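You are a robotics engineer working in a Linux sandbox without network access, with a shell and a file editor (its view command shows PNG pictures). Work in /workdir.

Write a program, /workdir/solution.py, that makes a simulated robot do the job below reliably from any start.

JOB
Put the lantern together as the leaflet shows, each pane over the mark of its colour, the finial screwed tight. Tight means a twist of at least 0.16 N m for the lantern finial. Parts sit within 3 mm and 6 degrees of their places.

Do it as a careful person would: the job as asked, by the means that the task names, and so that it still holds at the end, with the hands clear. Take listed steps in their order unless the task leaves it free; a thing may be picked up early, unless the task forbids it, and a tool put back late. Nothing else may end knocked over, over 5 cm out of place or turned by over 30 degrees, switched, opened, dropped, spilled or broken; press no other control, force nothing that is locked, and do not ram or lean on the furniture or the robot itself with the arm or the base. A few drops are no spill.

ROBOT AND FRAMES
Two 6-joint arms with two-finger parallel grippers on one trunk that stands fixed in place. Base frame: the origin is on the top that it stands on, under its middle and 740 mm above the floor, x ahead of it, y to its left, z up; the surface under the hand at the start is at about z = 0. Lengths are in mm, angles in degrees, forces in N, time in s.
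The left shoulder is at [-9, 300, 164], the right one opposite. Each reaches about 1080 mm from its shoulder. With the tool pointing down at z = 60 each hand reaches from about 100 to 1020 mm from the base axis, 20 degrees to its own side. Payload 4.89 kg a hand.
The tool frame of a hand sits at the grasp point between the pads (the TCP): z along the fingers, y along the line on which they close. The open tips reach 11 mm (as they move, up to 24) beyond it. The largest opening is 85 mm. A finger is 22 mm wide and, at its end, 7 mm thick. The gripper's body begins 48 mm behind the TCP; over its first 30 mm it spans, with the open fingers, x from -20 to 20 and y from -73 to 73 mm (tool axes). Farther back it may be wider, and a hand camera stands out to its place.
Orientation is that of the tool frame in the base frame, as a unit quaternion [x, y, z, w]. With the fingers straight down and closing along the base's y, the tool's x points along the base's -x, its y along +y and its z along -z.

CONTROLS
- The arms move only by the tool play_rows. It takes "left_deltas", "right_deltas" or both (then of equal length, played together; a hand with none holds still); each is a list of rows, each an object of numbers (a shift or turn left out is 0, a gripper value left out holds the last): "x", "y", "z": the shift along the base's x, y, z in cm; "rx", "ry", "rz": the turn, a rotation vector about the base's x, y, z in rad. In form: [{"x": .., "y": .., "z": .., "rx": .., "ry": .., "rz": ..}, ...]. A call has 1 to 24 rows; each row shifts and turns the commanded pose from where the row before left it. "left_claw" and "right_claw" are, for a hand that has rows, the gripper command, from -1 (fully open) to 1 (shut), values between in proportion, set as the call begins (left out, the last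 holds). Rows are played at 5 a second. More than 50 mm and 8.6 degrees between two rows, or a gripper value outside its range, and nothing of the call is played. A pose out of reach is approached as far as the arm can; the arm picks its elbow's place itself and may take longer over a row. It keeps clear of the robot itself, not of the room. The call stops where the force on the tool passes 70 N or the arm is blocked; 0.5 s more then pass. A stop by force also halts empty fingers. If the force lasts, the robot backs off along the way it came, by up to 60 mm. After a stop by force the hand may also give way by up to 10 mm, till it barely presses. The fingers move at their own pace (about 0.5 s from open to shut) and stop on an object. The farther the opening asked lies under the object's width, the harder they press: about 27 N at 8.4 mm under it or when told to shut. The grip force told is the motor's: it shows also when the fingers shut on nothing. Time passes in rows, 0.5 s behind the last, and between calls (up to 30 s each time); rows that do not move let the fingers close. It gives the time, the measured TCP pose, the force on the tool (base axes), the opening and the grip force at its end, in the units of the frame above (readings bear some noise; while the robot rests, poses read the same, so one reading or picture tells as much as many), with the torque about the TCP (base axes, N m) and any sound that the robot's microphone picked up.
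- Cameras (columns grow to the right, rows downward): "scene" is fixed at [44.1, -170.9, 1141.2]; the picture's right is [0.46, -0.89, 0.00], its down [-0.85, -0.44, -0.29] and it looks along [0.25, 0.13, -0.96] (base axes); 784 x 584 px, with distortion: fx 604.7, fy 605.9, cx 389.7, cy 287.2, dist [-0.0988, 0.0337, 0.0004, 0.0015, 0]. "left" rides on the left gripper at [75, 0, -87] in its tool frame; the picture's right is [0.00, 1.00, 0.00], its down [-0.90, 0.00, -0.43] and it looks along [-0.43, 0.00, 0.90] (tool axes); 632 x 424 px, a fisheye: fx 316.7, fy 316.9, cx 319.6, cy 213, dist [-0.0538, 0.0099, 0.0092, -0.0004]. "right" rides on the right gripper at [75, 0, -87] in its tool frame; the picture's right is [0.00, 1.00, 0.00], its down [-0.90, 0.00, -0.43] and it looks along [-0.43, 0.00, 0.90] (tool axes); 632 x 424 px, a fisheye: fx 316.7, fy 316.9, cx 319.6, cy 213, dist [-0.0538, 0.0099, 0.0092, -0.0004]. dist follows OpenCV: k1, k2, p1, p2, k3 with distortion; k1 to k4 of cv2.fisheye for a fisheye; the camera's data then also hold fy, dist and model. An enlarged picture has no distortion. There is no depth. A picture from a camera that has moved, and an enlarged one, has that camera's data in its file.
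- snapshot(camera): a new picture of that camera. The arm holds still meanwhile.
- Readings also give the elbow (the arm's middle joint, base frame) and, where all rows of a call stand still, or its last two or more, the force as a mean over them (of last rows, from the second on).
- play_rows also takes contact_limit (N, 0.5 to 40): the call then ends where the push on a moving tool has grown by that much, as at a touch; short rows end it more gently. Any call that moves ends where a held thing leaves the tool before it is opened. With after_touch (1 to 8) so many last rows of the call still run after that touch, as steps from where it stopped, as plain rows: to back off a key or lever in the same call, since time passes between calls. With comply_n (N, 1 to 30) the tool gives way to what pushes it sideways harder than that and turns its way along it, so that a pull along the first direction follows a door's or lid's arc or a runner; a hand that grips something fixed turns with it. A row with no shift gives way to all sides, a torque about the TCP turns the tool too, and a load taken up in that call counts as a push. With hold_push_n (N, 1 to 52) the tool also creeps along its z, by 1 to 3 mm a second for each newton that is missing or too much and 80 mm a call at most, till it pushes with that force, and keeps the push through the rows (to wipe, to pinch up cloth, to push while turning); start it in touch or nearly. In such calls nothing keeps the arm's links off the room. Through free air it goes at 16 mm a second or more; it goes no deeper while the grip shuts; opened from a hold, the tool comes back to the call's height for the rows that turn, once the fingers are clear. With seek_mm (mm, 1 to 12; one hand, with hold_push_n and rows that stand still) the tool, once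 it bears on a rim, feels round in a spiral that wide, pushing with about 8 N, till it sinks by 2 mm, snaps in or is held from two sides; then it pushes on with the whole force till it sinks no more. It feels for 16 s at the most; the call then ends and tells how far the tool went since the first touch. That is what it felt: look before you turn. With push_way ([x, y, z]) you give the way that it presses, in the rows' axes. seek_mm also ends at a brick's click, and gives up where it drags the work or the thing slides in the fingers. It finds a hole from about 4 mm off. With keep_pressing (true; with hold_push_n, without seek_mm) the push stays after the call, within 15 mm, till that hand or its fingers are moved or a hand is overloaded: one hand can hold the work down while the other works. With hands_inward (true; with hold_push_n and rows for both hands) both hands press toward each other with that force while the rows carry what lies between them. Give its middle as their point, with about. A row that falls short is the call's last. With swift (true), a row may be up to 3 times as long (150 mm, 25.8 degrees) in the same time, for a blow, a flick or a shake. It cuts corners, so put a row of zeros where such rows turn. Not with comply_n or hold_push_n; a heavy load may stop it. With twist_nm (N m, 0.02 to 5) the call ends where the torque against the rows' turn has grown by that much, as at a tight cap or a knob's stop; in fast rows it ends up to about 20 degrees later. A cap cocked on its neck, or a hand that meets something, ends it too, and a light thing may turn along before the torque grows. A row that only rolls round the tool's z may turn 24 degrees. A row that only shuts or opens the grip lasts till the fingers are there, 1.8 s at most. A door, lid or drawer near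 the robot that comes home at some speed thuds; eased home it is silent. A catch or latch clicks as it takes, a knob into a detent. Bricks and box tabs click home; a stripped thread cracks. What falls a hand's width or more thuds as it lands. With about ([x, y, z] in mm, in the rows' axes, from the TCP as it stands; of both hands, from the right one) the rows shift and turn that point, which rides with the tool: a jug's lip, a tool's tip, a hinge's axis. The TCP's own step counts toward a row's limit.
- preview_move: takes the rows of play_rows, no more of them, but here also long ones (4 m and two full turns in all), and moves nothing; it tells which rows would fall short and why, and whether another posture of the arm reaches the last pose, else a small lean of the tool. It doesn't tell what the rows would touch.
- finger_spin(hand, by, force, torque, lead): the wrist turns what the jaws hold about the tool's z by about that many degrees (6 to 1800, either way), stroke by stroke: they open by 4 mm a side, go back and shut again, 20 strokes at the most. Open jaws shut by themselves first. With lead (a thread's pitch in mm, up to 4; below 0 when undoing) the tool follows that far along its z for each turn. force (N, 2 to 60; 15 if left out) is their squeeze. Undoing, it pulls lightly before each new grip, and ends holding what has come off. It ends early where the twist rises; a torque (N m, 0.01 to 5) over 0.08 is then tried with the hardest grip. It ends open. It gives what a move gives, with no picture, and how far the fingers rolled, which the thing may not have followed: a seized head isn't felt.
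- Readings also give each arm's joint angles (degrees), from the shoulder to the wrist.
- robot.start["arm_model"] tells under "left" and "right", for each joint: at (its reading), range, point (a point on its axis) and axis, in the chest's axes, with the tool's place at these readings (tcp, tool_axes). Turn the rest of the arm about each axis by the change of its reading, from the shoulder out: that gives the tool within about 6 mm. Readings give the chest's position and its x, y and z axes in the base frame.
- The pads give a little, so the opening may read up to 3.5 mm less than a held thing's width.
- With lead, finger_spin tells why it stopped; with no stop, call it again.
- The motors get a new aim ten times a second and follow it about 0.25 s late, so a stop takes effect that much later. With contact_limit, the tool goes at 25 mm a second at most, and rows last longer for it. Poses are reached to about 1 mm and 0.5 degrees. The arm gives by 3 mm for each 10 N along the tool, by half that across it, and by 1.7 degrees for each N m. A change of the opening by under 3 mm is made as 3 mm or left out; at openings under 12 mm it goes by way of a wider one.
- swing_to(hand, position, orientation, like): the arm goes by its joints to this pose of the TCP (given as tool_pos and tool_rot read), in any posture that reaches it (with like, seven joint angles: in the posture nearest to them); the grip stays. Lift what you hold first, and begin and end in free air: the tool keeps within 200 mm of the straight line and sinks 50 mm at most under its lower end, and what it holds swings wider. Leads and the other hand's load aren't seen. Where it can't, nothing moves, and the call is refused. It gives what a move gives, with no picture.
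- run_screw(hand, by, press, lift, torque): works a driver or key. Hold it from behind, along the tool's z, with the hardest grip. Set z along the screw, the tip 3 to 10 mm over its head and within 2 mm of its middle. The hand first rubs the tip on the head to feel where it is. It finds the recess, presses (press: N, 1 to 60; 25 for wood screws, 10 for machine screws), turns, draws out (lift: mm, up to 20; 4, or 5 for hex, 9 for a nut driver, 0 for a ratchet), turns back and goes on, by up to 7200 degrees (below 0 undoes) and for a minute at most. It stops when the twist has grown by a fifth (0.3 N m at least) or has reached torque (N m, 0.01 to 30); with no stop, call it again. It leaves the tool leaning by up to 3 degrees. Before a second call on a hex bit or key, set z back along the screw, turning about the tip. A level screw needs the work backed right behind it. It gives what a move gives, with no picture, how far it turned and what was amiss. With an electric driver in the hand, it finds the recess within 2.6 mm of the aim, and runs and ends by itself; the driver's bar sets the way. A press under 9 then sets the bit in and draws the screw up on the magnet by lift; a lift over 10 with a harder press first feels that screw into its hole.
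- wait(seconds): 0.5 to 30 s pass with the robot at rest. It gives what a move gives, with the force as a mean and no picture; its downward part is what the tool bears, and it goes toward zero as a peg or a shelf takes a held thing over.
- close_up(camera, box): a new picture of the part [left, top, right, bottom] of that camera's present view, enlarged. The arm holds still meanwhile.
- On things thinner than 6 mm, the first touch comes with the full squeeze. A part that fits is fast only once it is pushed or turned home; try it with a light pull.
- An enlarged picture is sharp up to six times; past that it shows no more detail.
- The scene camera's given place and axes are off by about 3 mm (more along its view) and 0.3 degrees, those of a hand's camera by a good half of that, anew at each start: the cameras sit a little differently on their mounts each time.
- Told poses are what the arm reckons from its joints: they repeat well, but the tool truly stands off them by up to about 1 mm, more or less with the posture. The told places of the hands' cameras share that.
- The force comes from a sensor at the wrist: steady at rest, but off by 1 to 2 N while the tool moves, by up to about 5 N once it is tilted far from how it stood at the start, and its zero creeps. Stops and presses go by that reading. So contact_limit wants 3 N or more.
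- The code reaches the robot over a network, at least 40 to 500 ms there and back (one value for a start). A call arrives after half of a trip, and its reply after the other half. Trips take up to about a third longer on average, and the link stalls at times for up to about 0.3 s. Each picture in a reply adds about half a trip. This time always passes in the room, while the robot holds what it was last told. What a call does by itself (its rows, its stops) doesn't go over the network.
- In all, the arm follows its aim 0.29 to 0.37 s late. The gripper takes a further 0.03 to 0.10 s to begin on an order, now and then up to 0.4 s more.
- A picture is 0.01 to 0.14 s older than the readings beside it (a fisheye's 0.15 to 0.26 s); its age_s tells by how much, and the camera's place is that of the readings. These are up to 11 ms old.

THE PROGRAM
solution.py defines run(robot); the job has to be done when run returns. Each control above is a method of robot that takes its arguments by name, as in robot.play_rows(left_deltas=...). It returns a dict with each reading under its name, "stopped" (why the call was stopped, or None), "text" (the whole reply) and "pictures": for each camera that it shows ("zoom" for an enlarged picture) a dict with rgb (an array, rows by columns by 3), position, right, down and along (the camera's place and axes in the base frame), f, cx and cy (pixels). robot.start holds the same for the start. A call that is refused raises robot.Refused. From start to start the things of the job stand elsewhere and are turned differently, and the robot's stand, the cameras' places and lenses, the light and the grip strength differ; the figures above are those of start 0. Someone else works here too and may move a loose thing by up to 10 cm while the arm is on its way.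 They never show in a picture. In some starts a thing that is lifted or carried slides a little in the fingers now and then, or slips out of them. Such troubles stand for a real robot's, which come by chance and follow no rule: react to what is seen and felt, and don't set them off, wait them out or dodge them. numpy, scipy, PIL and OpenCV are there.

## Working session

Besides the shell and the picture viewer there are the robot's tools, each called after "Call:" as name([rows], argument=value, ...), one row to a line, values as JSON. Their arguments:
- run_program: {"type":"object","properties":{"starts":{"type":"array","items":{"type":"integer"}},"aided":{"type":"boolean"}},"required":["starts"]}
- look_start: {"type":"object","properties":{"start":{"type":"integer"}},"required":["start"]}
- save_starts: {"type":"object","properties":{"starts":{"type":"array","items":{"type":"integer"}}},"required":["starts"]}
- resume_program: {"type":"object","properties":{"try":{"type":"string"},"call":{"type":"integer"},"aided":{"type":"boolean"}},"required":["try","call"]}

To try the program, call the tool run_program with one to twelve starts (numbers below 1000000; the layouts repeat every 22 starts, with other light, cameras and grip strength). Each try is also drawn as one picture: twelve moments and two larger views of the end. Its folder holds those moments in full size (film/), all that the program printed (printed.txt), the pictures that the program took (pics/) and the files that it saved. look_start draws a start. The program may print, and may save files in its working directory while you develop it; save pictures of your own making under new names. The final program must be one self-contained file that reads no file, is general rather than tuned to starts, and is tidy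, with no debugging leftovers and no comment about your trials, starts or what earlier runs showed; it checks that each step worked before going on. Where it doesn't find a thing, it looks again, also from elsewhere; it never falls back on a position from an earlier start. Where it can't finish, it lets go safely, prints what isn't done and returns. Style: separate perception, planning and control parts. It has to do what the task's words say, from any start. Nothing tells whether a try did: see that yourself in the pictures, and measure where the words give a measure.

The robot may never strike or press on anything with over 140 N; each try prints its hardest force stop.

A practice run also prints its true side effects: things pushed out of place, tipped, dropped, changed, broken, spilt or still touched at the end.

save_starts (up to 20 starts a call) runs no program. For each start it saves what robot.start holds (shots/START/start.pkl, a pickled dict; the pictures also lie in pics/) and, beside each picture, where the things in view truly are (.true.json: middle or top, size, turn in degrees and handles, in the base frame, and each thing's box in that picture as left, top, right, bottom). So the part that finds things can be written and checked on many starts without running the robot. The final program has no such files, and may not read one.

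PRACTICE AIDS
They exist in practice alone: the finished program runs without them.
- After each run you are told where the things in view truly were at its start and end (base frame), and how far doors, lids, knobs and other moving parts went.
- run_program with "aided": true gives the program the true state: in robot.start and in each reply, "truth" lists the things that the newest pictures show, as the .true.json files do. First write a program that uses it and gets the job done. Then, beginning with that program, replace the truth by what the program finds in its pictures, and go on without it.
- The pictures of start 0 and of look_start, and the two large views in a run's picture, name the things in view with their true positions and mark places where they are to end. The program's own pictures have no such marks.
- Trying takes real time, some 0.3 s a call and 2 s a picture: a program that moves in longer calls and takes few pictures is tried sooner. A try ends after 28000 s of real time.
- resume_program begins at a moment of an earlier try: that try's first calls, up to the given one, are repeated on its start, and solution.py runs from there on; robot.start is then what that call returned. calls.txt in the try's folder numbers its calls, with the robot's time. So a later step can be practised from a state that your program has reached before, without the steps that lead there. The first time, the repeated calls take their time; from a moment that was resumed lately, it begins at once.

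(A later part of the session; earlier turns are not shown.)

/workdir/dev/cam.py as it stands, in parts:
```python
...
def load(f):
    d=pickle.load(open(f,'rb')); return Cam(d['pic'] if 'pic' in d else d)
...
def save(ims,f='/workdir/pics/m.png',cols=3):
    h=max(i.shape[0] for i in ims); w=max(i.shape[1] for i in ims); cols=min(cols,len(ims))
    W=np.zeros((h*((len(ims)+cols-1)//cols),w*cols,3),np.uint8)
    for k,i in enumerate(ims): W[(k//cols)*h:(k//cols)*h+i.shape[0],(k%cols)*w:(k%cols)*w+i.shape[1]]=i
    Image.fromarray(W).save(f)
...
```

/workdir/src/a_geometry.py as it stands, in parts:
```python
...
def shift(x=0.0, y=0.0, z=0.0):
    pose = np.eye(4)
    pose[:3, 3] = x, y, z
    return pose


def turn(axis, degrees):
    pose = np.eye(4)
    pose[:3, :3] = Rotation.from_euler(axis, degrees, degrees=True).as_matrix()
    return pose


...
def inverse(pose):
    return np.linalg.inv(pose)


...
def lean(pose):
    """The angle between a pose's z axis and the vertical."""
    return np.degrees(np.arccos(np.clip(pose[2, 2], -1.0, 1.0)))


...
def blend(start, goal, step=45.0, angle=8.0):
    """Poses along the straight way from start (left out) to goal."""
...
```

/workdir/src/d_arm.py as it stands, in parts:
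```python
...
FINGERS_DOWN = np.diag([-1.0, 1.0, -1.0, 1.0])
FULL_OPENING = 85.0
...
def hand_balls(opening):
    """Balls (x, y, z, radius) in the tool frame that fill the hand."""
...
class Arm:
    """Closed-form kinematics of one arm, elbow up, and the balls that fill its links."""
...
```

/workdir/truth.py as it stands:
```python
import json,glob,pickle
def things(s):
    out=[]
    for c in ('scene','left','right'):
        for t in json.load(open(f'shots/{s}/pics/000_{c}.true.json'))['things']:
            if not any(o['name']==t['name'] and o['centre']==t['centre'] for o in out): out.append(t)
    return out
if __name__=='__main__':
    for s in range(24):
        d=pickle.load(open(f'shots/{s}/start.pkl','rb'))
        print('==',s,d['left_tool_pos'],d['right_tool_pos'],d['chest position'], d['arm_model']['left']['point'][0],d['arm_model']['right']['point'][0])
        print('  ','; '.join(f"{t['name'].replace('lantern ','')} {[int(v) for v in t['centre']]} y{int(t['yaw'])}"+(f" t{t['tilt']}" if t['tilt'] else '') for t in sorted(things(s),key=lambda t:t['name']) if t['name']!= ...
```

Call:
run_program(starts=[0])

```text
start 0: the program ran to its end; ended at 4 s after 14 calls; force stops 0; side effects: none; picture: runs/006_start0/film.png
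truly, at the start (base frame, mm): lantern frame middle [326.0, -89.0, 58.0], turned 148.0 degrees; lantern pane middle [238.0, -290.0, 58.0], turned 12.0 degrees; lantern pane middle [359.0, 127.0, 58.0], turned 11.0 degrees; lantern roof middle [186.0, 239.0, 61.0], turned -156.0 degrees; lantern pane middle [369.0, 80.0, 58.0], turned 11.0 degrees; lantern pane middle [228.0, -243.0, 58.0], turned 12.0 degrees; lantern candle middle [245.0, -566.0, 36.0], turned 7.0 degrees; lantern pane middle [350.0, 174.0, 58.0], turned 11.0 degrees; lantern pane middle [248.0, -337.0, 58.0], turned 12.0 degrees; lantern pane middle [341.0, 221.0, 58.0], turned 11.0 degrees; candle cup middle [373.0, -283.0, 15.0], turned -28.0 degrees; lantern dome middle [472.0, -248.0, 17.0], turned -145.0 degrees; lantern pane middle [258.0, -384.0, 58.0], turned 12.0 degrees; lantern finial middle [391.0, -431.0, 13.0], turned -137.0 degrees; leaflet middle [626.0, -106.0, 133.0], turned -89.0 degrees; pane holder middle [243.0, -313.0, 14.0], turned -78.0 degrees
truly, at the end (base frame, mm): lantern frame middle [326.0, -89.0, 58.0], turned 148.0 degrees; lantern pane middle [238.0, -290.0, 58.0], turned 12.0 degrees; lantern pane middle [359.0, 127.0, 58.0], turned 11.0 degrees; lantern roof middle [186.0, 239.0, 61.0], turned -156.0 degrees; lantern pane middle [369.0, 80.0, 58.0], turned 11.0 degrees; lantern pane middle [228.0, -243.0, 58.0], turned 12.0 degrees; lantern candle middle [245.0, -566.0, 36.0], turned 7.0 degrees; lantern pane middle [350.0, 174.0, 58.0], turned 11.0 degrees; lantern pane middle [248.0, -337.0, 58.0], turned 12.0 degrees; lantern pane middle [341.0, 221.0, 58.0], turned 11.0 degrees; candle cup middle [373.0, -283.0, 15.0], turned -28.0 degrees; lantern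 dome middle [472.0, -248.0, 17.0], turned -145.0 degrees; lantern pane middle [258.0, -384.0, 58.0], turned 12.0 degrees; lantern finial middle [391.0, -431.0, 13.0], turned -137.0 degrees; leaflet middle [626.0, -106.0, 133.0], turned -89.0 degrees; pane holder middle [243.0, -313.0, 14.0], turned -78.0 degrees
and would fall short: row 7, 8, 9, 10, 11, 12 (row 7: the arm would meet the robot's body; short by 5.0 mm and 0.0 degrees; another posture of the arm reaches the last pose)
-90 50 right hand would fall short: row 5, 6, 7, 8, 9, 10, 11, 12 (row 5: the arm would meet the robot's body; short by 9.0 mm and 0.0 degrees; no clear posture reaches the last pose from here)
-90 120 right hand would fall short: row 7, 8, 9, 10, 11, 12 (row 7: the arm would meet the robot's body; short by 12.0 mm and 0.0 degrees; no clear posture reaches the last pose from here; it does with the tool turned by [0.0, 30.0, 0.0] degrees about the base axes)
-90 300 right hand would fall short: row 7, 8, 9, 10, 11, 12 (row 7: the arm would meet the robot's body; short by 5.0 mm and 0.0 degrees; no clear posture reaches the last pose from here; it does with the tool turned by [0.0, 15.0, 0.0] degrees about the base axes)
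150 50 right hand would fall short: row 3, 4, 5, 6, 7, 8, 9, 10, 11, 12 (row 3: joint 6 at its end (1 is at the shoulder); short by 41.0 mm and 1.0 degrees; no clear posture reaches the last pose from here; it does with the tool turned by [-26.0, 15.0, 0.0] degrees about the base axes)
150 120 right hand would fall short: row 3, 4, 5, 6, 7, 8, 9, 10, 11, 12 (row 3: joint 6 at its end (1 is at the shoulder); short by 41.0 mm and 1.0 degrees; no clear posture reaches the last pose from here; it does with the tool turned by [-26.0, 15.0, 0.0] degrees about the base axes)
150 300 right hand would fall short: row 3, 4, 5, 6, 7, 8, 9, 10, 11, 12 (row 3: joint 6 at its end (1 is at the shoulder); short by 41.0 mm and 1.0 degrees; no clear posture reaches the last pose from here; it does with the tool turned by [-13.0, 8.0, 0.0] degrees about the base axes)
{'stopped': None, 'right hand would fall short': 'row 3, 4, 5, 6, 7, 8, 9, 10, 11, 12 (row 3: joint 6 at its end (1 is at the shoulder); short by 41.0 mm and 1.0 degrees; no clear posture reaches the last pose from here; it does with the tool turned by [-13.0, 8.0, 0.0] degrees about the base axes)', 'pictures': {}}
right hand would fall short: row 9, 10 (row 9: the arm would meet the robot's body; short by 19.0 mm and 0.0 degrees; no clear posture reaches the last pose from here; it does with the tool turned by [-30.0, 0.0, 0.0] degrees about the base axes)
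right hand would fall short: row 5, 6, 7, 8 (row 5: the arm would meet the other arm; short by 40.0 mm and 0.0 degrees; no clear posture reaches the last pose from here)
```

```bash
cd /workdir; head -7 runs/006_start0/printed.txt | cut -c1-170
```

```text
0 50 right hand would fall short: row 5, 6, 7, 8, 9, 10, 11, 12 (row 5: the arm would meet the robot's body; short by 9.0 mm and 0.0 degrees; no clear posture reaches the
0 120 right hand would fall short: row 7, 8, 9, 10, 11, 12 (row 7: the arm would meet the robot's body; short by 12.0 mm and 0.0 degrees; no clear posture reaches the las
0 300 right hand would fall short: row 7, 8, 9, 10, 11, 12 (row 7: the arm would meet the robot's body; short by 5.0 mm and 0.0 degrees; no clear posture reaches the last
90 50 right hand would fall short: row 5, 6, 7, 8, 9, 10, 11, 12 (row 5: the arm would meet the robot's body; short by 9.0 mm and 0.0 degrees; no clear posture reaches th
90 120 right hand would fall short: row 7, 8, 9, 10, 11, 12 (row 7: the arm would meet the robot's body; short by 12.0 mm and 0.0 degrees; no clear posture reaches the la
90 300 right hand would fall short: row 7, 8, 9, 10, 11, 12 (row 7: the arm would meet the robot's body; short by 5.0 mm and 0.0 degrees; another posture of the arm reach
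-90 50 right hand would fall short: row 5, 6, 7, 8, 9, 10, 11, 12 (row 5: the arm would meet the robot's body; short by 9.0 mm and 0.0 degrees; no clear posture reaches t
```

```bash
cd /workdir
cat >> src/a_geometry.py <<'E'


class Solids:
    """A set of boxes and upright cylinders, for distances and lines of sight."""

    def __init__(self, poses=(), halves=(), rounds=()):
        self.poses = np.reshape(poses, (-1, 4, 4))
        self.halves = np.reshape(halves, (-1, 3)).astype(float)
        self.rounds = np.array(rounds, bool)

    @classmethod
    def box(cls, pose, x, y, z):
        """The box that spans the ranges x, y and z in the frame of the pose."""
        spans = np.array([x, y, z], float)
        return cls(pose @ shift(*spans.mean(1)), np.ptp(spans, axis=1) / 2, [False])

    @classmethod
    def cylinder(cls, pose, radius, z):
        return cls(pose @ shift(z=np.mean(z)), (radius, radius, np.ptp(z) / 2), [True])

    def __add__(self, other):
        return Solids(np.concatenate([self.poses, other.poses]), np.concatenate([self.halves, other.halves]),
                      np.concatenate([self.rounds, other.rounds]))

    def at(self, pose):
        return Solids(pose @ self.poses, self.halves, self.rounds)

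    def _local(self, points):
        return (points.reshape(1, -1, 3) - self.poses[:, None, :3, 3]) @ self.poses[:, :3, :3]

    def distance(self, points):
        """The distance of each point from the nearest solid, below zero inside one."""
        if not len(self.poses):
            return np.full(points.shape[:-1], np.inf)
        local = self._local(points)
        gaps = np.abs(local) - self.halves[:, None]
        gaps[self.rounds, :, 0] = np.hypot(local[self.rounds, :, 0], local[self.rounds, :, 1]) - self.halves[self.rounds, :1]
        gaps[self.rounds, :, 1] = -np.inf
        apart = np.sqrt((np.maximum(gaps, 0.0) ** 2).sum(-1)) + np.minimum(gaps.max(-1), 0.0)
        return apart.min(0).reshape(points.shape[:-1])

    def hide(self, points, eye):
        """Which of the points have a solid between them and the eye."""
        if not len(self.poses):
            return np.zeros(len(points), bool)
        start = self._local(eye)
        way = self._local(points) - start + 1e-9
        ends = (np.array([-1.0, 1.0])[:, None, None, None] * self.halves[:, None] - start) / way
        enter, leave = ends.min(0).max(-1), np.minimum(ends.max(0).min(-1), 1.0)
        flat = (way[..., :2] ** 2).sum(-1)
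        nearest = -(start[..., :2] * way[..., :2]).sum(-1) / flat
        chord = nearest ** 2 - ((start[..., :2] ** 2).sum(-1) - self.halves[:, :1] ** 2) / flat
        chord = np.where(self.rounds[:, None], np.sign(chord) * np.sqrt(np.abs(chord)), np.inf)
        return (np.maximum(np.maximum(enter, nearest - chord), 0.0) < np.minimum(leave, nearest + chord)).any(0)
E
cat > src/e_room.py <<'E'


# ============================================================================ planning: ways through the room

SIDES = ("left", "right")
WALL_X = 740.0
JOINT_MARGIN = 4.0


def other(side):
    return SIDES[1 - SIDES.index(side)]


@dataclass
class Reach:
    """How a hand moves: its opening, the balls of what it carries and the things it may touch."""
    opening: float = FULL_OPENING
    load: np.ndarray = field(default_factory=lambda: np.zeros((0, 4)))
    touches: tuple = ()

    def balls(self):
        return np.vstack([hand_balls(self.opening), self.load])


class Room:
    """Everything that the arms have to keep clear of, and ways that do so."""

    SHOULDER, UPPER_ARM, FOREARM = 5, 12, 23    # where these end among an arm's balls

    def __init__(self, start):
        chest = np.array(start["chest position"])
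        self.arms = {side: Arm(start["arm_model"][side], chest) for side in SIDES}
        self.things = []
        self.unseen = Solids()
        self.trunk = (Solids.cylinder(shift(), 50, (0, 90)) + Solids.box(shift(), (-120, 66), (-32, 32), (75, 125))
                      + Solids.cylinder(shift(-20, 0, 100) @ turn("y", -12.8), 26, (0, 690))
                      + Solids.box(shift(), (-210, -60), (-70, 70), (750, 1100)))
        for arm in self.arms.values():
            foot = shift(*arm.base[:2])
            self.trunk += Solids.cylinder(foot, 76, (0, 60)) + Solids.cylinder(foot, 61, (0, 232))

    def solids(self, without=()):
        return sum((thing.solids() for thing in self.things if thing not in without), self.unseen)

    def clearance(self, side, joints, reach):
        """For each posture, the room to spare from things, the table and the robot's own body."""
        arm = self.arms[side]
        usable = ((joints > arm.limits[:, 0] + JOINT_MARGIN) & (joints < arm.limits[:, 1] - JOINT_MARGIN)).all(-1)
        usable &= (joints[:, 2] > 12) & (np.abs(joints[:, 4] - 90) < 68)
        spare = np.full(len(joints), -np.inf)
        if not usable.any():
            return spare
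        centres, radii = arm.balls(joints[usable], reach.balls())
        links = len(arm.LINK_BALLS)
        carried = self.solids(without=[thing for thing in self.things if thing.held])
        gaps = np.concatenate([carried.distance(centres[:, :links]) - 8,
                               self.solids(reach.touches).distance(centres[:, links:]) - 3], 1) - radii
        gaps[:, :self.SHOULDER] = np.where(gaps[:, :self.SHOULDER] > -8.5, np.inf, gaps[:, :self.SHOULDER] + 8.5)
        gaps = np.minimum(gaps, WALL_X - centres[..., 0] - radii)
        gaps = np.minimum(gaps, np.where(radii > 10, centres[..., 2] - radii - 4, np.inf))
        gaps[:, :links + len(hand_balls(0))] = np.minimum(gaps, np.inf)[:, :links + len(hand_balls(0))]
        far = slice(self.SHOULDER, None)
        gaps[:, far] = np.minimum(gaps[:, far], self.trunk.distance(centres[:, far]) - radii[far] - 14)
        own = self._between(centres[:, :self.UPPER_ARM], radii[:self.UPPER_ARM],
                            centres[:, self.FOREARM:], radii[self.FOREARM:])
        spare[usable] = np.minimum(gaps.min(1), own - 14)
        return spare

    @staticmethod
    def _between(centres, radii, other_centres, other_radii):
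        squares = ((centres ** 2).sum(-1)[..., None] + (other_centres ** 2).sum(-1)[..., None, :]
                   - 2 * centres @ np.swapaxes(other_centres, -1, -2))
        return (np.sqrt(np.maximum(squares, 0.0)) - radii[:, None] - other_radii).min((-1, -2))

    def from_other(self, side, joints, reach, other_joints):
        """For each posture, the room to spare from the other arm in the given posture."""
        return self._between(*self.arms[side].balls(joints, reach.balls()),
                             *self.arms[other(side)].balls(other_joints, hand_balls(FULL_OPENING))) - 25

    def straight(self, side, start, goal, step=20.0):
        """The postures along a straight move of the tool, both ends included."""
        joints = self.arms[side].joints(np.concatenate([start[None], blend(start, goal, step)]))
        if np.nanmax(np.abs(np.diff(joints, axis=0)), initial=0.0) > 60:
            joints[-1] = np.nan
        return joints

    def _swing(self, side, start, goal):
        """The postures along a move by the joints, at most one row apart."""
        poses = self.arms[side].poses(np.linspace(start, goal, 21))
        steps = inverse(poses[:-1]) @ poses[1:]
        rows = np.maximum(np.linalg.norm(steps[:, :3, 3], axis=1) / 44,
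                          np.degrees(Rotation.from_matrix(steps[:, :3, :3]).magnitude()) / 7.6) + 1e-6
        along = np.r_[0.0, np.cumsum(rows)]
        share = np.interp(np.linspace(0, along[-1], int(np.ceil(along[-1])) + 1), along, np.linspace(0, 1, 21))
        return start + share[:, None] * (goal - start)

    def _detours(self, side, start, goal):
        """Lists of postures to pass between two others, the short ways first."""
        arm = self.arms[side]
        ends = arm.poses(np.array([start, goal]))
        yield []
        for height in ends[:, 2, 3].max() + np.array([0, 40, 90, 160, 250]):
            raised = ends.copy()
            raised[:, 2, 3] = height
            yield list(arm.joints(raised))
        for height, out in itertools.product((330, 450, 580), (400, 280, 560)):
            raised = ends.copy()
            raised[:, 2, 3] = np.maximum(np.minimum(raised[:, 2, 3] + 100, height), raised[:, 2, 3])
            first, last = arm.joints(raised)
            drawn_in = self.posture(side, 0, out, height)
            yield [first] + [np.r_[end[0], drawn_in[1:5], end[5]] for end in (first, last)] + [last]
            yield [np.r_[end[0], drawn_in[1:5], end[5]] for end in (start, goal)]

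    def posture(self, side, pan, out, height):
        """Fingers down, that far out and high, with the first joint at pan and the last at zero."""
        arm = self.arms[side]
        joints = arm.joints(shift(arm.base[0] + out, arm.base[1] - arm.side * arm.OFFSET, height) @ FINGERS_DOWN)
        return np.r_[pan, joints[1:]]

    def route(self, side, start, goal, reach, other_joints=None):
        """Postures that lead from start to goal clear of everything, or None."""
        def spare(joints):
            room = self.clearance(side, joints, reach)
            if other_joints is not None:
                room = np.minimum(room, self.from_other(side, joints, reach, other_joints))
            return room

        at_start, at_goal = spare(np.array([start, goal]))
        if not at_goal > 0:
            return None
        for wanted in (25.0, 6.0):
            for vias in self._detours(side, start, goal):
                corners = [start, *vias, goal]
                if np.isnan(corners).any():
                    continue
                way = np.concatenate([self._swing(side, a, b)[1:] for a, b in zip(corners, corners[1:])
                                      if np.abs(a - b).max() > 0.2] or [goal[None]])
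                fine = np.stack([(np.vstack([start, way[:-1]]) + way) / 2, way], 1).reshape(-1, 6)
                count = np.arange(1, len(fine) + 1)
                needed = np.minimum(wanted, np.minimum(at_start - 2 + 3 * count, at_goal - 2 + 3 * (count[::-1] - 1)))
                if (spare(fine) > needed).all():
                    return way
        return None
E
cat > src/f_control.py <<'E'


# ============================================================================ control

class Stuck(Exception):
    """A step that cannot be carried out as things stand."""


class Hands:
    """The robot's controls, in poses instead of rows."""

    def __init__(self, robot):
        self.robot = robot
        self.reading = robot.start

    def pose(self, side):
        pose = shift(*self.reading[f"{side}_tool_pos"])
        pose[:3, :3] = Rotation.from_quat(self.reading[f"{side}_tool_rot"]).as_matrix()
        return pose

    def joints(self, side):
        return np.delete(np.array(self.reading[f"{side}_joint angles"], float), 2)

    def opening(self, side):
        return float(self.reading[f"{side}_width"])

    def force(self, side):
        return np.array(self.reading[f"{side}_force"], float)

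    def torque(self, side):
        return np.array(self.reading[f"{side}_ft_torque"], float)

    def _rows(self, side, poses):
        poses = np.concatenate([self.pose(side)[None], poses])
        shifts = np.diff(poses[:, :3, 3], axis=0) / 10
        turns = Rotation.from_matrix(poses[1:, :3, :3] @ np.swapaxes(poses[:-1, :3, :3], 1, 2)).as_rotvec()
        return [dict(zip(("x", "y", "z", "rx", "ry", "rz"), map(float, row))) for row in np.hstack([shifts, turns])]

    def play(self, side, rows, opening=None, **options):
        """Plays rows and tells why they were stopped, if they were."""
        if opening is not None:
            options[f"{side}_claw"] = float(np.clip(1 - opening / 42.5, -1, 1))
        self.reading = self.robot.play_rows(**{f"{side}_deltas": rows}, **options)
        return self.reading["stopped"]

    def follow(self, side, poses, opening=None, **options):
        for first in range(0, len(poses), 22):
            batch = poses[first:first + 22]
            batch = np.concatenate([blend(self.pose(side), batch[0], 48.0, 8.4), batch[1:]])[:24]
            stopped = self.play(side, self._rows(side, batch), opening, **options)
            if stopped:
                return stopped
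        return None

    def move(self, side, goal, step=45.0, opening=None, **options):
        return self.follow(side, blend(self.pose(side), goal, step), opening, **options)

    def grip(self, side, opening, rows=3):
        self.play(side, [{}] * rows, opening)
        return self.opening(side)
E
python3 - <<'E'
import sys; sys.path.insert(0,'/workdir')
from truth import things
import json
L={}
for s in range(22):
    T=things(s)
    for t in things(s+22) if s<18 else []:
        if not any(o['name']==t['name'] and max(abs(a-b) for a,b in zip(o['centre'],t['centre']))<3 for o in T): T.append(t)
    L[s]=[(t['name'].split()[-1],t['centre'],t['yaw']) for t in T]
    print(s,len(T),{n for n in ('cup','candle','dome','finial','roof','frame','leaflet')}-{t[0] for t in L[s]},sum(t[0]=='pane' for t in L[s]),end='; ')
json.dump(L,open('/workdir/dev/layouts.json','w'))
E
cat > /tmp/t.py <<'E'
exec(open('src/a_geometry.py').read()); exec(open('src/d_arm.py').read()); exec(open('src/e_room.py').read())
import pickle,time
d=pickle.load(open('shots/0/start.pkl','rb')); R=Room(d); A=R.arms['right']
for z,lim in ((50,229),(120,202),(300,195)):
    print(z,[ (r,round(float(R.clearance('right',A.joints((shift(60+r,-420,z)@FINGERS_DOWN)[None]),Reach())[0]),1)) for r in (lim-10,lim,lim+10,lim+20)])
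print([ (x,round(float(R.clearance('right',A.joints((shift(x,0,300)@FINGERS_DOWN)[None]),Reach())[0]),1)) for x in (44,60,80,100)])
t=time.time(); w=R.route('right',A.joints(shift(500,-400,250)@FINGERS_DOWN),A.joints(shift(200,-700,150)@turn('z',-100)@FINGERS_DOWN),Reach()); print(len(w),time.time()-t)
E
python3 /tmp/t.py
```

```text
0 17 set() 8; 1 14 {'dome'} 8; 2 16 set() 8; 3 16 set() 8; 4 17 set() 8; 5 16 set() 8; 6 17 set() 8; 7 17 set() 8; 8 16 set() 8; 9 17 set() 8; 10 16 set() 8; 11 16 set() 8; 12 16 set() 8; 13 17 set() 8; 14 16 set() 8; 15 16 set() 8; 16 17 set() 8; 17 15 set() 8; 18 16 set() 8; 19 16 set() 8; 20 16 set() 8; 21 16 set() 8; 50 [(219, 4.4), (229, 8.2), (239, 12.6), (249, 11.9)]
120 [(192, -36.6), (202, -18.3), (212, -0.9), (222, 15.6)]
300 [(185, -30.1), (195, -19.3), (205, -7.4), (215, 4.4)]
[(44, -13.8), (60, 1.8), (80, 9.7), (100, 9.7)]
14 0.1031038761138916
```

```bash
cd /workdir; cat src/a_geometry.py src/d_arm.py src/e_room.py src/f_control.py > solution.py; cat >> solution.py <<'E'

import re,pickle
def run(robot):
    H=Hands(robot); R=Room(robot.start); rng=np.random.default_rng(0); out=[]
    for side,pan in (('left',-90),('right',0)):
        w=R.route(side,H.joints(side),R.posture(side,pan,400,400),Reach()); print(H.follow(side,R.arms[side].poses(w)))
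    side='right'; A=R.arms[side]
    n=0
    while n<260:
        z=rng.choice([25,50,80,120,180,250,350,450]); tilt=rng.choice([0,0,25,45]); az=rng.uniform(-180,180); yaw=rng.uniform(-130,130)
        O=turn('z',az)@turn('y',tilt)@turn('z',yaw-az)@FINGERS_DOWN
        if n<180:
            a=np.radians(rng.uniform(-20,50))
            Ts=np.array([shift(60+d*np.cos(a),-420+d*np.sin(a),z)@O for d in np.r_[500,np.linspace(400,70,23)]])
        else:
            y=rng.uniform(-200,300)
            Ts=np.array([shift(d,y,z)@O for d in np.r_[450,np.linspace(300,-60,23)]])
        q=A.joints(Ts)
        if not R.clearance(side,q[:2],Reach()).min()>0: continue
        n+=1
        t=robot.preview_move(right_deltas=H._rows(side,Ts))['text']
        out.append((Ts,t,H.joints('left')))
    pickle.dump(out,open('prev.pkl','wb'))
E
```

```text
(no output)
```

Call:
run_program(starts=[3])

```text
start 3: the program ran to its end; ended at 29 s after 262 calls; force stops 0; side effects: none; picture: runs/007_start3/film.png
truly, at the start (base frame, mm): lantern frame middle [404.0, 7.0, 58.0], turned 4.0 degrees; lantern pane middle [138.0, -178.0, 58.0], turned 23.0 degrees; lantern pane middle [246.0, 109.0, 58.0], turned 8.0 degrees; lantern roof middle [359.0, 456.0, 61.0], turned -108.0 degrees; lantern pane middle [253.0, 62.0, 58.0], turned 8.0 degrees; lantern pane middle [120.0, -133.0, 58.0], turned 23.0 degrees; lantern candle middle [369.0, -303.0, 36.0], turned 153.0 degrees; lantern pane middle [240.0, 157.0, 58.0], turned 8.0 degrees; lantern pane middle [157.0, -222.0, 58.0], turned 23.0 degrees; lantern pane middle [233.0, 204.0, 58.0], turned 8.0 degrees; candle cup middle [362.0, -426.0, 15.0], turned -70.0 degrees; lantern dome middle [323.0, -125.0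, 17.0], turned -3.0 degrees; lantern pane middle [175.0, -266.0, 58.0], turned 23.0 degrees; lantern finial middle [497.0, -372.0, 13.0], turned -56.0 degrees; leaflet middle [648.0, -33.0, 133.0], turned -91.0 degrees; pane holder middle [243.0, 133.0, 14.0], turned -82.0 degrees
truly, at the end (base frame, mm): lantern frame middle [404.0, 7.0, 58.0], turned 4.0 degrees; lantern pane middle [138.0, -178.0, 58.0], turned 23.0 degrees; lantern pane middle [246.0, 109.0, 58.0], turned 8.0 degrees; lantern roof middle [359.0, 456.0, 61.0], turned -108.0 degrees; lantern pane middle [253.0, 62.0, 58.0], turned 8.0 degrees; lantern pane middle [120.0, -133.0, 58.0], turned 23.0 degrees; lantern candle middle [369.0, -303.0, 36.0], turned 153.0 degrees; lantern pane middle [240.0, 157.0, 58.0], turned 8.0 degrees; lantern pane middle [157.0, -222.0, 58.0], turned 23.0 degrees; lantern pane middle [233.0, 204.0, 58.0], turned 8.0 degrees; candle cup middle [362.0, -426.0, 15.0], turned -70.0 degrees; lantern dome middle [323.0, -125.0, 17.0], turned -3.0 degrees; lantern pane middle [175.0, -266.0, 58.0], turned 23.0 degrees; lantern finial middle [497.0, -372.0, 13.0], turned -56.0 degrees; leaflet middle [648.0, -33.0, 133.0], turned -91.0 degrees
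None
None
```

```bash
cd /workdir; cat > dev/t_prev.py <<'E'
exec(open('src/a_geometry.py').read()); exec(open('src/d_arm.py').read()); exec(open('src/e_room.py').read())
import pickle,re,glob
np.set_printoptions(precision=0,suppress=True,linewidth=200)
d=pickle.load(open('shots/3/start.pkl','rb')); R=Room(d); A=R.arms['right']
bad=0;cons=[]
for Ts,t,ql in pickle.load(open(glob.glob('runs/007*/prev.pkl')[0],'rb')):
    q=A.joints(Ts); c=np.minimum(R.clearance('right',q,Reach()),R.from_other('right',q,Reach(),ql))
    mine=np.argmax(~(c>0)) if (~(c>0)).any() else 24
    m=re.search(r'\(row (\d+): ([^;]*);',t); k=int(m.group(1))-1 if m else 24
    cons.append(k-mine)
    if k<mine:
        bad+=1; print(k,mine,m.group(2)[:40],'|',Ts[k,:3,3],int(180-lean(Ts[k])),q[k],round(c[k]))
print(bad,np.bincount(np.clip(cons,0,10)))
E
python3 dev/t_prev.py | tail -50
```

```text
19 21 the arm would meet the robot's body | [ 190. -412.  250.] 24 [-70. -52. 129.  53.  92. -94.] 2
15 16 the arm would meet the robot's body | [ 238. -353.  180.] 0 [-24. -57. 143.  86.  90.  82.] 5
13 14 the arm would meet the robot's body | [ 208. -257.   50.] 0 [  10.  -37.  160.  123.   90. -101.] 5
13 14 the arm would meet the robot's body | [ 217. -265.   50.] 0 [  7. -37. 160. 123.  90. -71.] 5
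13 14 the arm would meet the robot's body | [ 268. -349.   50.] 0 [-19. -37. 160. 123.  90. -41.] 5
17 18 the arm would meet the robot's body | [ 218. -447.   25.] 24 [ -26.  -21.  160.  125.  112. -114.] 1
21 22 the arm would meet the robot's body | [ 125. -344.  250.] 45 [-12. -36. 129.  48. 101.  33.] 3
18 19 the arm would meet the robot's body | [ 176. -333.  250.] 0 [ -31.  -69.  132.   64.   90. -130.] 3
12 13 the arm would meet the robot's body | [ 270. -314.  250.] 45 [-56. -45. 132.  48.  66.  29.] 9
13 14 the arm would meet the robot's body | [ 275. -373.   80.] 24 [-41. -29. 149.  97.  80. -98.] 7
15 16 the arm would meet the robot's body | [ 245. -375.  180.] 0 [ -31.  -57.  143.   86.   90. -109.] 7
13 14 the arm would meet the robot's body | [ 205. -255.   50.] 0 [ 11. -37. 160. 123.  90. -72.] 5
18 19 the arm would meet the robot's body | [ 201. -455.   50.] 24 [ -43.  -28.  155.  107.  105. -144.] 10
14 15 the arm would meet the robot's body | [ 242. -326.   50.] 24 [-35. -34. 156. 100.  79.  47.] 2
13 14 the arm would meet the robot's body | [ 279. -443.   50.] 0 [ -44.  -37.  160.  123.   90. -159.] 5
14 15 the arm would meet the robot's body | [ 245. -333.  120.] 0 [-16. -51. 151. 100.  90. -72.] 10
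18 19 the arm would meet the robot's body | [ 205. -415.   80.] 24 [-11. -46. 159. 109. 115.  84.] 3
5 6 the arm would meet the robot's body | [ 399. -439.   50.] 25 [-22.  -3. 160. 181.  96.  18.] 7
13 14 the arm would meet the robot's body | [ 279. -445.   50.] 0 [-44. -37. 160. 123.  90. -65.] 5
15 16 the arm would meet the robot's body | [ 245. -378.  120.] 45 [ 24. -34. 160. 128. 135.  51.] 2
23 24 the arm would meet the robot's body | [ 119. -382.  250.] 45 [ 21. -42. 132.  55. 120. -57.] 3
15 16 the arm would meet the robot's body | [ 224. -325.  120.] 0 [ -15.  -57.  152.   95.   90. -134.] 4
14 15 the arm would meet the robot's body | [ 263. -449.   25.] 24 [ -71.  -29.  159.  108.   79. -145.] 3
18 19 the arm would meet the robot's body | [ 181. -341.   50.] 25 [ -9. -30. 154. 101.  99. -51.] 9
22 24 the arm would meet the robot's body | [ 142. -396.  250.] 25 [-22. -55. 132.  61. 110. -80.] 2
11 12 the arm would meet the robot's body | [ 303. -362.   80.] 24 [  3. -26. 159. 146. 111.   4.] 1
18 19 the arm would meet the robot's body | [ 173. -329.  250.] 0 [-29. -69. 132.  64.  90. -84.] 3
15 17 the arm would meet the robot's body | [ 203. -294.   25.] 45 [-26.  -8. 153. 100.  80.  57.] 2
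20 21 the arm would meet the robot's body | [ 174. -406.  180.] 24 [-11. -56. 145.  81. 114. -25.] 3
10 11 the arm would meet the robot's body | [ 266. -253.  120.] 25 [ 18. -43. 159. 140. 100.  35.] 11
15 16 the arm would meet the robot's body | [ 187. -279.  180.] 0 [  3. -57. 143.  86.  90.  86.] 5
5 6 the arm would meet the robot's body | [ 387. -326.  180.] 45 [  1. -30. 160. 174. 100. -31.] 1
21 22 the arm would meet the robot's body | [ 143. -364.  250.] 25 [ -31.  -53.  130.   54.  100. -159.] 5
10 11 the arm would meet the robot's body | [ 287. -283.  120.] 24 [-32. -63. 156.  95.  65.  26.] 4
18 19 the arm would meet the robot's body | [ 194. -364.  120.] 45 [-34. -22. 142.  75.  93.  -3.] 2
16 17 the arm would meet the robot's body | [ 235. -424.  120.] 24 [ -59.  -39.  146.   82.   87. -161.] 3
15 16 the arm would meet the robot's body | [ 231. -337.  180.] 0 [-19. -57. 143.  86.  90. -65.] 9
23 24 the arm would meet the robot's body | [ 122. -388.  250.] 24 [-22. -59. 132.  58. 110.  81.] 6
16 17 the arm would meet the robot's body | [ 217. -342.   50.] 24 [-24. -27. 153. 101.  90.  70.] 5
15 16 the arm would meet the robot's body | [ 222. -321.   80.] 0 [-14. -55. 158. 103.  90.  53.] 1
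17 18 the arm would meet the robot's body | [ 194. -333.   50.] 24 [-18. -30. 154.  99.  92.  54.] 4
9 10 the arm would meet the robot's body | [ 287. -257.   80.] 25 [-21. -41. 158. 112.  65. -42.] 3
15 16 the arm would meet the robot's body | [ 205. -297.  180.] 0 [ -5. -57. 143.  86.  90. -66.] 8
13 14 the arm would meet the robot's body | [ 279. -443.   50.] 0 [ -44.  -37.  160.  123.   90. -155.] 5
14 15 the arm would meet the robot's body | [ 228. -303.  120.] 45 [-20. -15. 138.  78.  82.  60.] 7
9 10 the arm would meet the robot's body | [ 292. -263.  120.] 45 [-37. -34. 150.  83.  57.  19.] 1
14 15 the arm would meet the robot's body | [ 208. -278.  120.] 0 [  3. -51. 151. 100.  90. 110.] 10
13 14 the arm would meet the robot's body | [ 279. -441.   50.] 0 [-43. -37. 160. 123.  90. -67.] 5
13 14 the arm would meet the robot's body | [ 279. -402.   50.] 0 [ -33.  -37.  160.  123.   90. -148.] 5
50 [155  61  16  13   8   4   0   0   1   0   2]
```

```bash
cd /workdir; python3 - <<'E'
s=open('src/e_room.py').read()
s=s.replace("usable &= (joints[:, 2] > 12) & (np.abs(joints[:, 4] - 90) < 68)","usable &= (joints[:, 2] > 12) & (joints[:, 2] < 156) & (np.abs(joints[:, 4] - 90) < 68)")
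s=s.replace("own - 14","own - 28")
s=s.replace("        gaps[:, :links + len(hand_balls(0))] = np.minimum(gaps, np.inf)[:, :links + len(hand_balls(0))]\n","")
open('src/e_room.py','w').write(s)
E
python3 dev/t_prev.py | tail -20
cat > dev/tmp_parts.py <<'E'

@dataclass(eq=False)
class Thing:
    name: str
    pose: np.ndarray
    held: bool=False
    def solids(s):
        I=shift()
        if s.name=='frame': o=Solids.cylinder(I,85,(0,24))+Solids.cylinder(I,73,(0,116))
        if s.name=='roof': o=Solids.cylinder(I,79,(0,25))+Solids.cylinder(I,55,(0,50))+Solids.cylinder(I,20,(0,75))+Solids.cylinder(I,4,(0,121))
        if s.name=='pane': o=Solids.box(I,(-20,20),(-2,2),(12,103))+Solids.box(I,(-34,34),(-24,24),(0,28))
        if s.name in('cup','dome','finial'): o=Solids.cylinder(I,25,(0,34))
        if s.name=='candle': o=Solids.cylinder(I,13,(0,71))
        if s.name=='holder': o=Solids.box(I,(-92,92),(-34,34),(0,28))
        if s.name=='leaflet': o=sum((Solids.box(I,(-210,210),(-96+38*k,96),(0,53*(k+1))) for k in range(5)),Solids())
        return o.at(s.pose)
E
cat > dev/collect1.py <<'E'

import pickle
CAMERA = np.array([[0,-0.903,-0.43,75],[1,0,0,0],[0,-0.43,0.903,-87],[0,0,0,1.]])
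def run(robot):
    H=Hands(robot); R=Room(robot.start)
    tr=robot.start['truth']; lf=[t for t in tr if t['name']=='leaflet'][0]['centre']
    L=[l for l in LAYOUTS.values() if any(t[0]=='leaflet' and t[1]==lf for t in l)][0]
    R.things=[Thing(n,shift(c[0],c[1],0)@turn('z',y)) for n,c,y in L]
    log=[]
    def go(side,q):
        w=R.route(side,H.joints(side),q,Reach(),H.joints(other(side)))
        if w is None: print('no route',side,q.round()); return False
        s=H.follow(side,R.arms[side].poses(w))
        if s: print('stopped',s)
        return True
    def snap(side,tag):
        o=robot.snapshot(camera=side); log.append(dict(tag=tag,side=side,pic=o['pictures'][side],truth=o.get('truth'),q={s:H.joints(s) for s in SIDES},w=H.opening(side)))
    for side in SIDES:
        q=R.posture(side,H.joints(side)[0],400,450); q[3]-=25; q[5]=q[0]
        go(side,q)
    for side in SIDES: snap(side,'first')
    for side in SIDES:
        A=R.arms[side]
        for x,y in ((280,A.side*170),(330,A.side*560)):
            T=shift(x,y,430)@turn('y',25)@FINGERS_DOWN
            if go(side,A.joints(T)): snap(side,'second')
    pickle.dump(log,open('log.pkl','wb'))
E
(cat src/a_geometry.py src/d_arm.py src/e_room.py src/f_control.py dev/tmp_parts.py; echo; echo -n "LAYOUTS="; cat dev/layouts.json; cat dev/collect1.py) > solution.py
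```

```text
18 19 the arm would meet the robot's body | [ 201. -455.   50.] 24 [ -43.  -28.  155.  107.  105. -144.] 10
23 24 the arm would meet the robot's body | [ 119. -382.  250.] 45 [ 21. -42. 132.  55. 120. -57.] 1
23 24 the arm would meet the robot's body | [ 122. -388.  250.] 24 [-22. -59. 132.  58. 110.  81.] 1
3 [96 88 45 16  8  4  0  0  1  0  2]
```

Call:
run_program(starts=[45,60,51], aided=true)

```text
start 45: the program ran to its end; ended at 15 s after 12 calls; force stops 0; side effects: ln pane6 is still touched; picture: runs/008_start45/film.png
truly, at the start (base frame, mm): lantern frame middle [188.0, -96.0, 58.0], turned 95.0 degrees; lantern pane middle [202.0, -342.0, 58.0], turned -8.0 degrees; lantern pane middle [189.0, 106.0, 58.0], turned 3.0 degrees; lantern roof middle [272.0, 370.0, 61.0], turned 97.0 degrees; lantern pane middle [191.0, 58.0, 58.0], turned 3.0 degrees; lantern pane middle [208.0, -295.0, 58.0], turned -8.0 degrees; lantern candle middle [309.0, -133.0, 36.0], turned -14.0 degrees; lantern pane middle [186.0, 154.0, 58.0], turned 3.0 degrees; lantern pane middle [196.0, -390.0, 58.0], turned -8.0 degrees; lantern pane middle [184.0, 202.0, 58.0], turned 3.0 degrees; candle cup middle [328.0, -290.0, 15.0], turned -146.0 degrees; lantern pane middle [189.0, -437.0, 58.0], turned -8.0 degrees; lantern finial middle [326.0, -610.0, 13.0], turned 41.0 degrees; leaflet middle [549.0, -13.0, 133.0], turned -102.0 degrees
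truly, at the end (base frame, mm): lantern frame middle [188.0, -96.0, 58.0], turned 95.0 degrees; lantern pane middle [202.0, -342.0, 57.0], turned -8.0 degrees; lantern pane middle [189.0, 106.0, 58.0], turned 3.0 degrees; lantern roof middle [272.0, 370.0, 61.0], turned 97.0 degrees; lantern pane middle [191.0, 58.0, 58.0], turned 3.0 degrees; lantern pane middle [210.0, -296.0, 58.0], turned -7.0 degrees; lantern candle middle [309.0, -133.0, 36.0], turned -14.0 degrees; lantern pane middle [186.0, 154.0, 58.0], turned 3.0 degrees; lantern pane middle [196.0, -390.0, 58.0], turned -8.0 degrees; lantern pane middle [184.0, 202.0, 58.0], turned 3.0 degrees; candle cup middle [328.0, -290.0, 15.0], turned -146.0 degrees; lantern dome middle [38.0, -544.0, 17.0], turned 40.0 degrees; lantern pane middle [190.0, -437.0, 58.0], turned -8.0 degrees; lantern finial middle [326.0, -610.0, 13.0], turned 41.0 degrees
stopped stopped in row 10 (right hand): the arm was blocked (upper arm on something outside); the commanded pose is now the measured one

start 60: the program ran to its end; ended at 16 s after 12 calls; force stops 0; side effects: none; picture: runs/008_start60/film.png
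truly, at the start (base frame, mm): lantern frame middle [223.0, 18.0, 58.0], turned -88.0 degrees; lantern pane middle [334.0, -149.0, 58.0], turned -1.0 degrees; lantern pane middle [384.0, 178.0, 58.0], turned -7.0 degrees; lantern roof middle [213.0, 363.0, 61.0], turned 73.0 degrees; lantern pane middle [378.0, 131.0, 58.0], turned -7.0 degrees; lantern pane middle [335.0, -101.0, 58.0], turned -1.0 degrees; lantern candle middle [150.0, -108.0, 36.0], turned 52.0 degrees; lantern pane middle [390.0, 226.0, 58.0], turned -7.0 degrees; lantern pane middle [333.0, -197.0, 58.0], turned -1.0 degrees; lantern pane middle [396.0, 273.0, 58.0], turned -7.0 degrees; candle cup middle [117.0, -257.0, 15.0], turned 72.0 degrees; lantern dome middle [323.0, -572.0, 17.0], turned -174.0 degrees; lantern pane middle [332.0, -245.0, 58.0], turned -1.0 degrees; lantern finial middle [306.0, -428.0, 13.0], turned -59.0 degrees; leaflet middle [641.0, 27.0, 133.0], turned -86.0 degrees; pane holder middle [334.0, -173.0, 14.0], turned -91.0 degrees
truly, at the end (base frame, mm): lantern frame middle [223.0, 18.0, 58.0], turned -88.0 degrees; lantern pane middle [334.0, -149.0, 58.0], turned -1.0 degrees; lantern pane middle [384.0, 178.0, 58.0], turned -7.0 degrees; lantern roof middle [213.0, 363.0, 61.0], turned 73.0 degrees; lantern pane middle [378.0, 131.0, 58.0], turned -7.0 degrees; lantern pane middle [335.0, -101.0, 58.0], turned -1.0 degrees; lantern candle middle [150.0, -108.0, 36.0], turned 52.0 degrees; lantern pane middle [390.0, 226.0, 58.0], turned -7.0 degrees; lantern pane middle [333.0, -197.0, 58.0], turned -1.0 degrees; lantern pane middle [396.0, 273.0, 58.0], turned -7.0 degrees; candle cup middle [117.0, -257.0, 15.0], turned 72.0 degrees; lantern dome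 middle [323.0, -572.0, 17.0], turned -174.0 degrees; lantern pane middle [332.0, -245.0, 58.0], turned -1.0 degrees; lantern finial middle [306.0, -428.0, 13.0], turned -59.0 degrees

start 51: the program crashed; ended at 0 s after 0 calls; force stops 0; side effects: none; picture: runs/008_start51/film.png
truly, at the start (base frame, mm): lantern frame middle [243.0, 174.0, 58.0], turned -86.0 degrees; lantern pane middle [280.0, 3.0, 58.0], turned -3.0 degrees; lantern pane middle [187.0, 360.0, 58.0], turned -16.0 degrees; lantern roof middle [193.0, 654.0, 61.0], turned 84.0 degrees; lantern pane middle [174.0, 313.0, 58.0], turned -16.0 degrees; lantern pane middle [282.0, 51.0, 58.0], turned -3.0 degrees; lantern candle middle [324.0, -238.0, 36.0], turned 141.0 degrees; lantern pane middle [200.0, 406.0, 58.0], turned -16.0 degrees; lantern pane middle [278.0, -45.0, 58.0], turned -3.0 degrees; lantern pane middle [213.0, 452.0, 58.0], turned -16.0 degrees; candle cup middle [489.0, -9.0, 15.0], turned -163.0 degrees; lantern dome middle [416.0, -206.0, 17.0], turned 170.0 degrees; lantern pane middle [275.0, -93.0, 58.0], turned -3.0 degrees; lantern finial middle [85.0, -2.0, 13.0], turned -136.0 degrees; pane holder middle [279.0, -21.0, 14.0], turned -93.0 degrees; pane holder middle [194.0, 383.0, 14.0], turned -106.0 degrees
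truly, at the end (base frame, mm): lantern frame middle [243.0, 174.0, 58.0], turned -86.0 degrees; lantern pane middle [280.0, 3.0, 58.0], turned -3.0 degrees; lantern pane middle [187.0, 360.0, 58.0], turned -16.0 degrees; lantern roof middle [193.0, 654.0, 61.0], turned 84.0 degrees; lantern pane middle [174.0, 313.0, 58.0], turned -16.0 degrees; lantern pane middle [282.0, 51.0, 58.0], turned -3.0 degrees; lantern candle middle [324.0, -238.0, 36.0], turned 141.0 degrees; lantern pane middle [200.0, 406.0, 58.0], turned -16.0 degrees; lantern pane middle [278.0, -45.0, 58.0], turned -3.0 degrees; lantern pane middle [213.0, 452.0, 58.0], turned -16.0 degrees; candle cup middle [489.0, -9.0, 15.0], turned -163.0 degrees; lantern dome middle [416.0, -206.0, 17.0], turned 170.0 degrees; lantern pane middle [275.0, -93.0, 58.0], turned -3.0 degrees; lantern finial middle [85.0, -2.0, 13.0], turned -136.0 degrees; pane holder middle [279.0, -21.0, 14.0], turned -93.0 degrees; pane holder middle [194.0, 383.0, 14.0], turned -106.0 degrees
Traceback (most recent call last):
  File "solution.py", line 453, in run
    tr=robot.start['truth']; lf=[t for t in tr if t['name']=='leaflet'][0]['centre']
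                                ~~~~~~~~~~~~~~~~~~~~~~~~~~~~~~~~~~~~~~~^^^
IndexError: list index out of range
```

```bash
cd /workdir; python3 -c "
import sys,pickle; sys.path.insert(0,'dev')
from cam import *
ims=[]
for s in (45,60):
    for e in pickle.load(open(f'runs/008_start{s}/log.pkl','rb')):
        ims.append(e['pic']['rgb']); print(s,e['tag'],e['side'],e['q'][e['side']])
save(ims,cols=3)
"
```

```text
45 first left [ 17.7 -10.3  84.   48.7  90.1  17.7]
45 first right [  0.3 -10.4  84.1  48.8  90.    0.5]
45 second left [ 18.7 -11.1  85.   49.9  82.3  16.8]
45 second left [-40.7 -13.4  87.7  54.8 105.5 -37.8]
45 second right [ 19.  -11.2  85.   50.2  82.5  17.5]
45 second right [-31.6 -12.8  87.1  53.8 101.4 -29.7]
60 first left [-19.8 -10.3  84.   48.6  89.8 -19.7]
60 first right [ 17.1 -10.4  84.1  48.8  90.   17.2]
60 second left [ 19.1 -11.   85.   50.1  82.7  17.4]
60 second left [-40.6 -12.9  87.3  54.3 105.5 -37.7]
60 second right [ 18.7 -11.4  85.1  50.1  82.4  17.1]
60 second right [-40.5 -13.3  87.6  54.8 105.6 -37.8]
```

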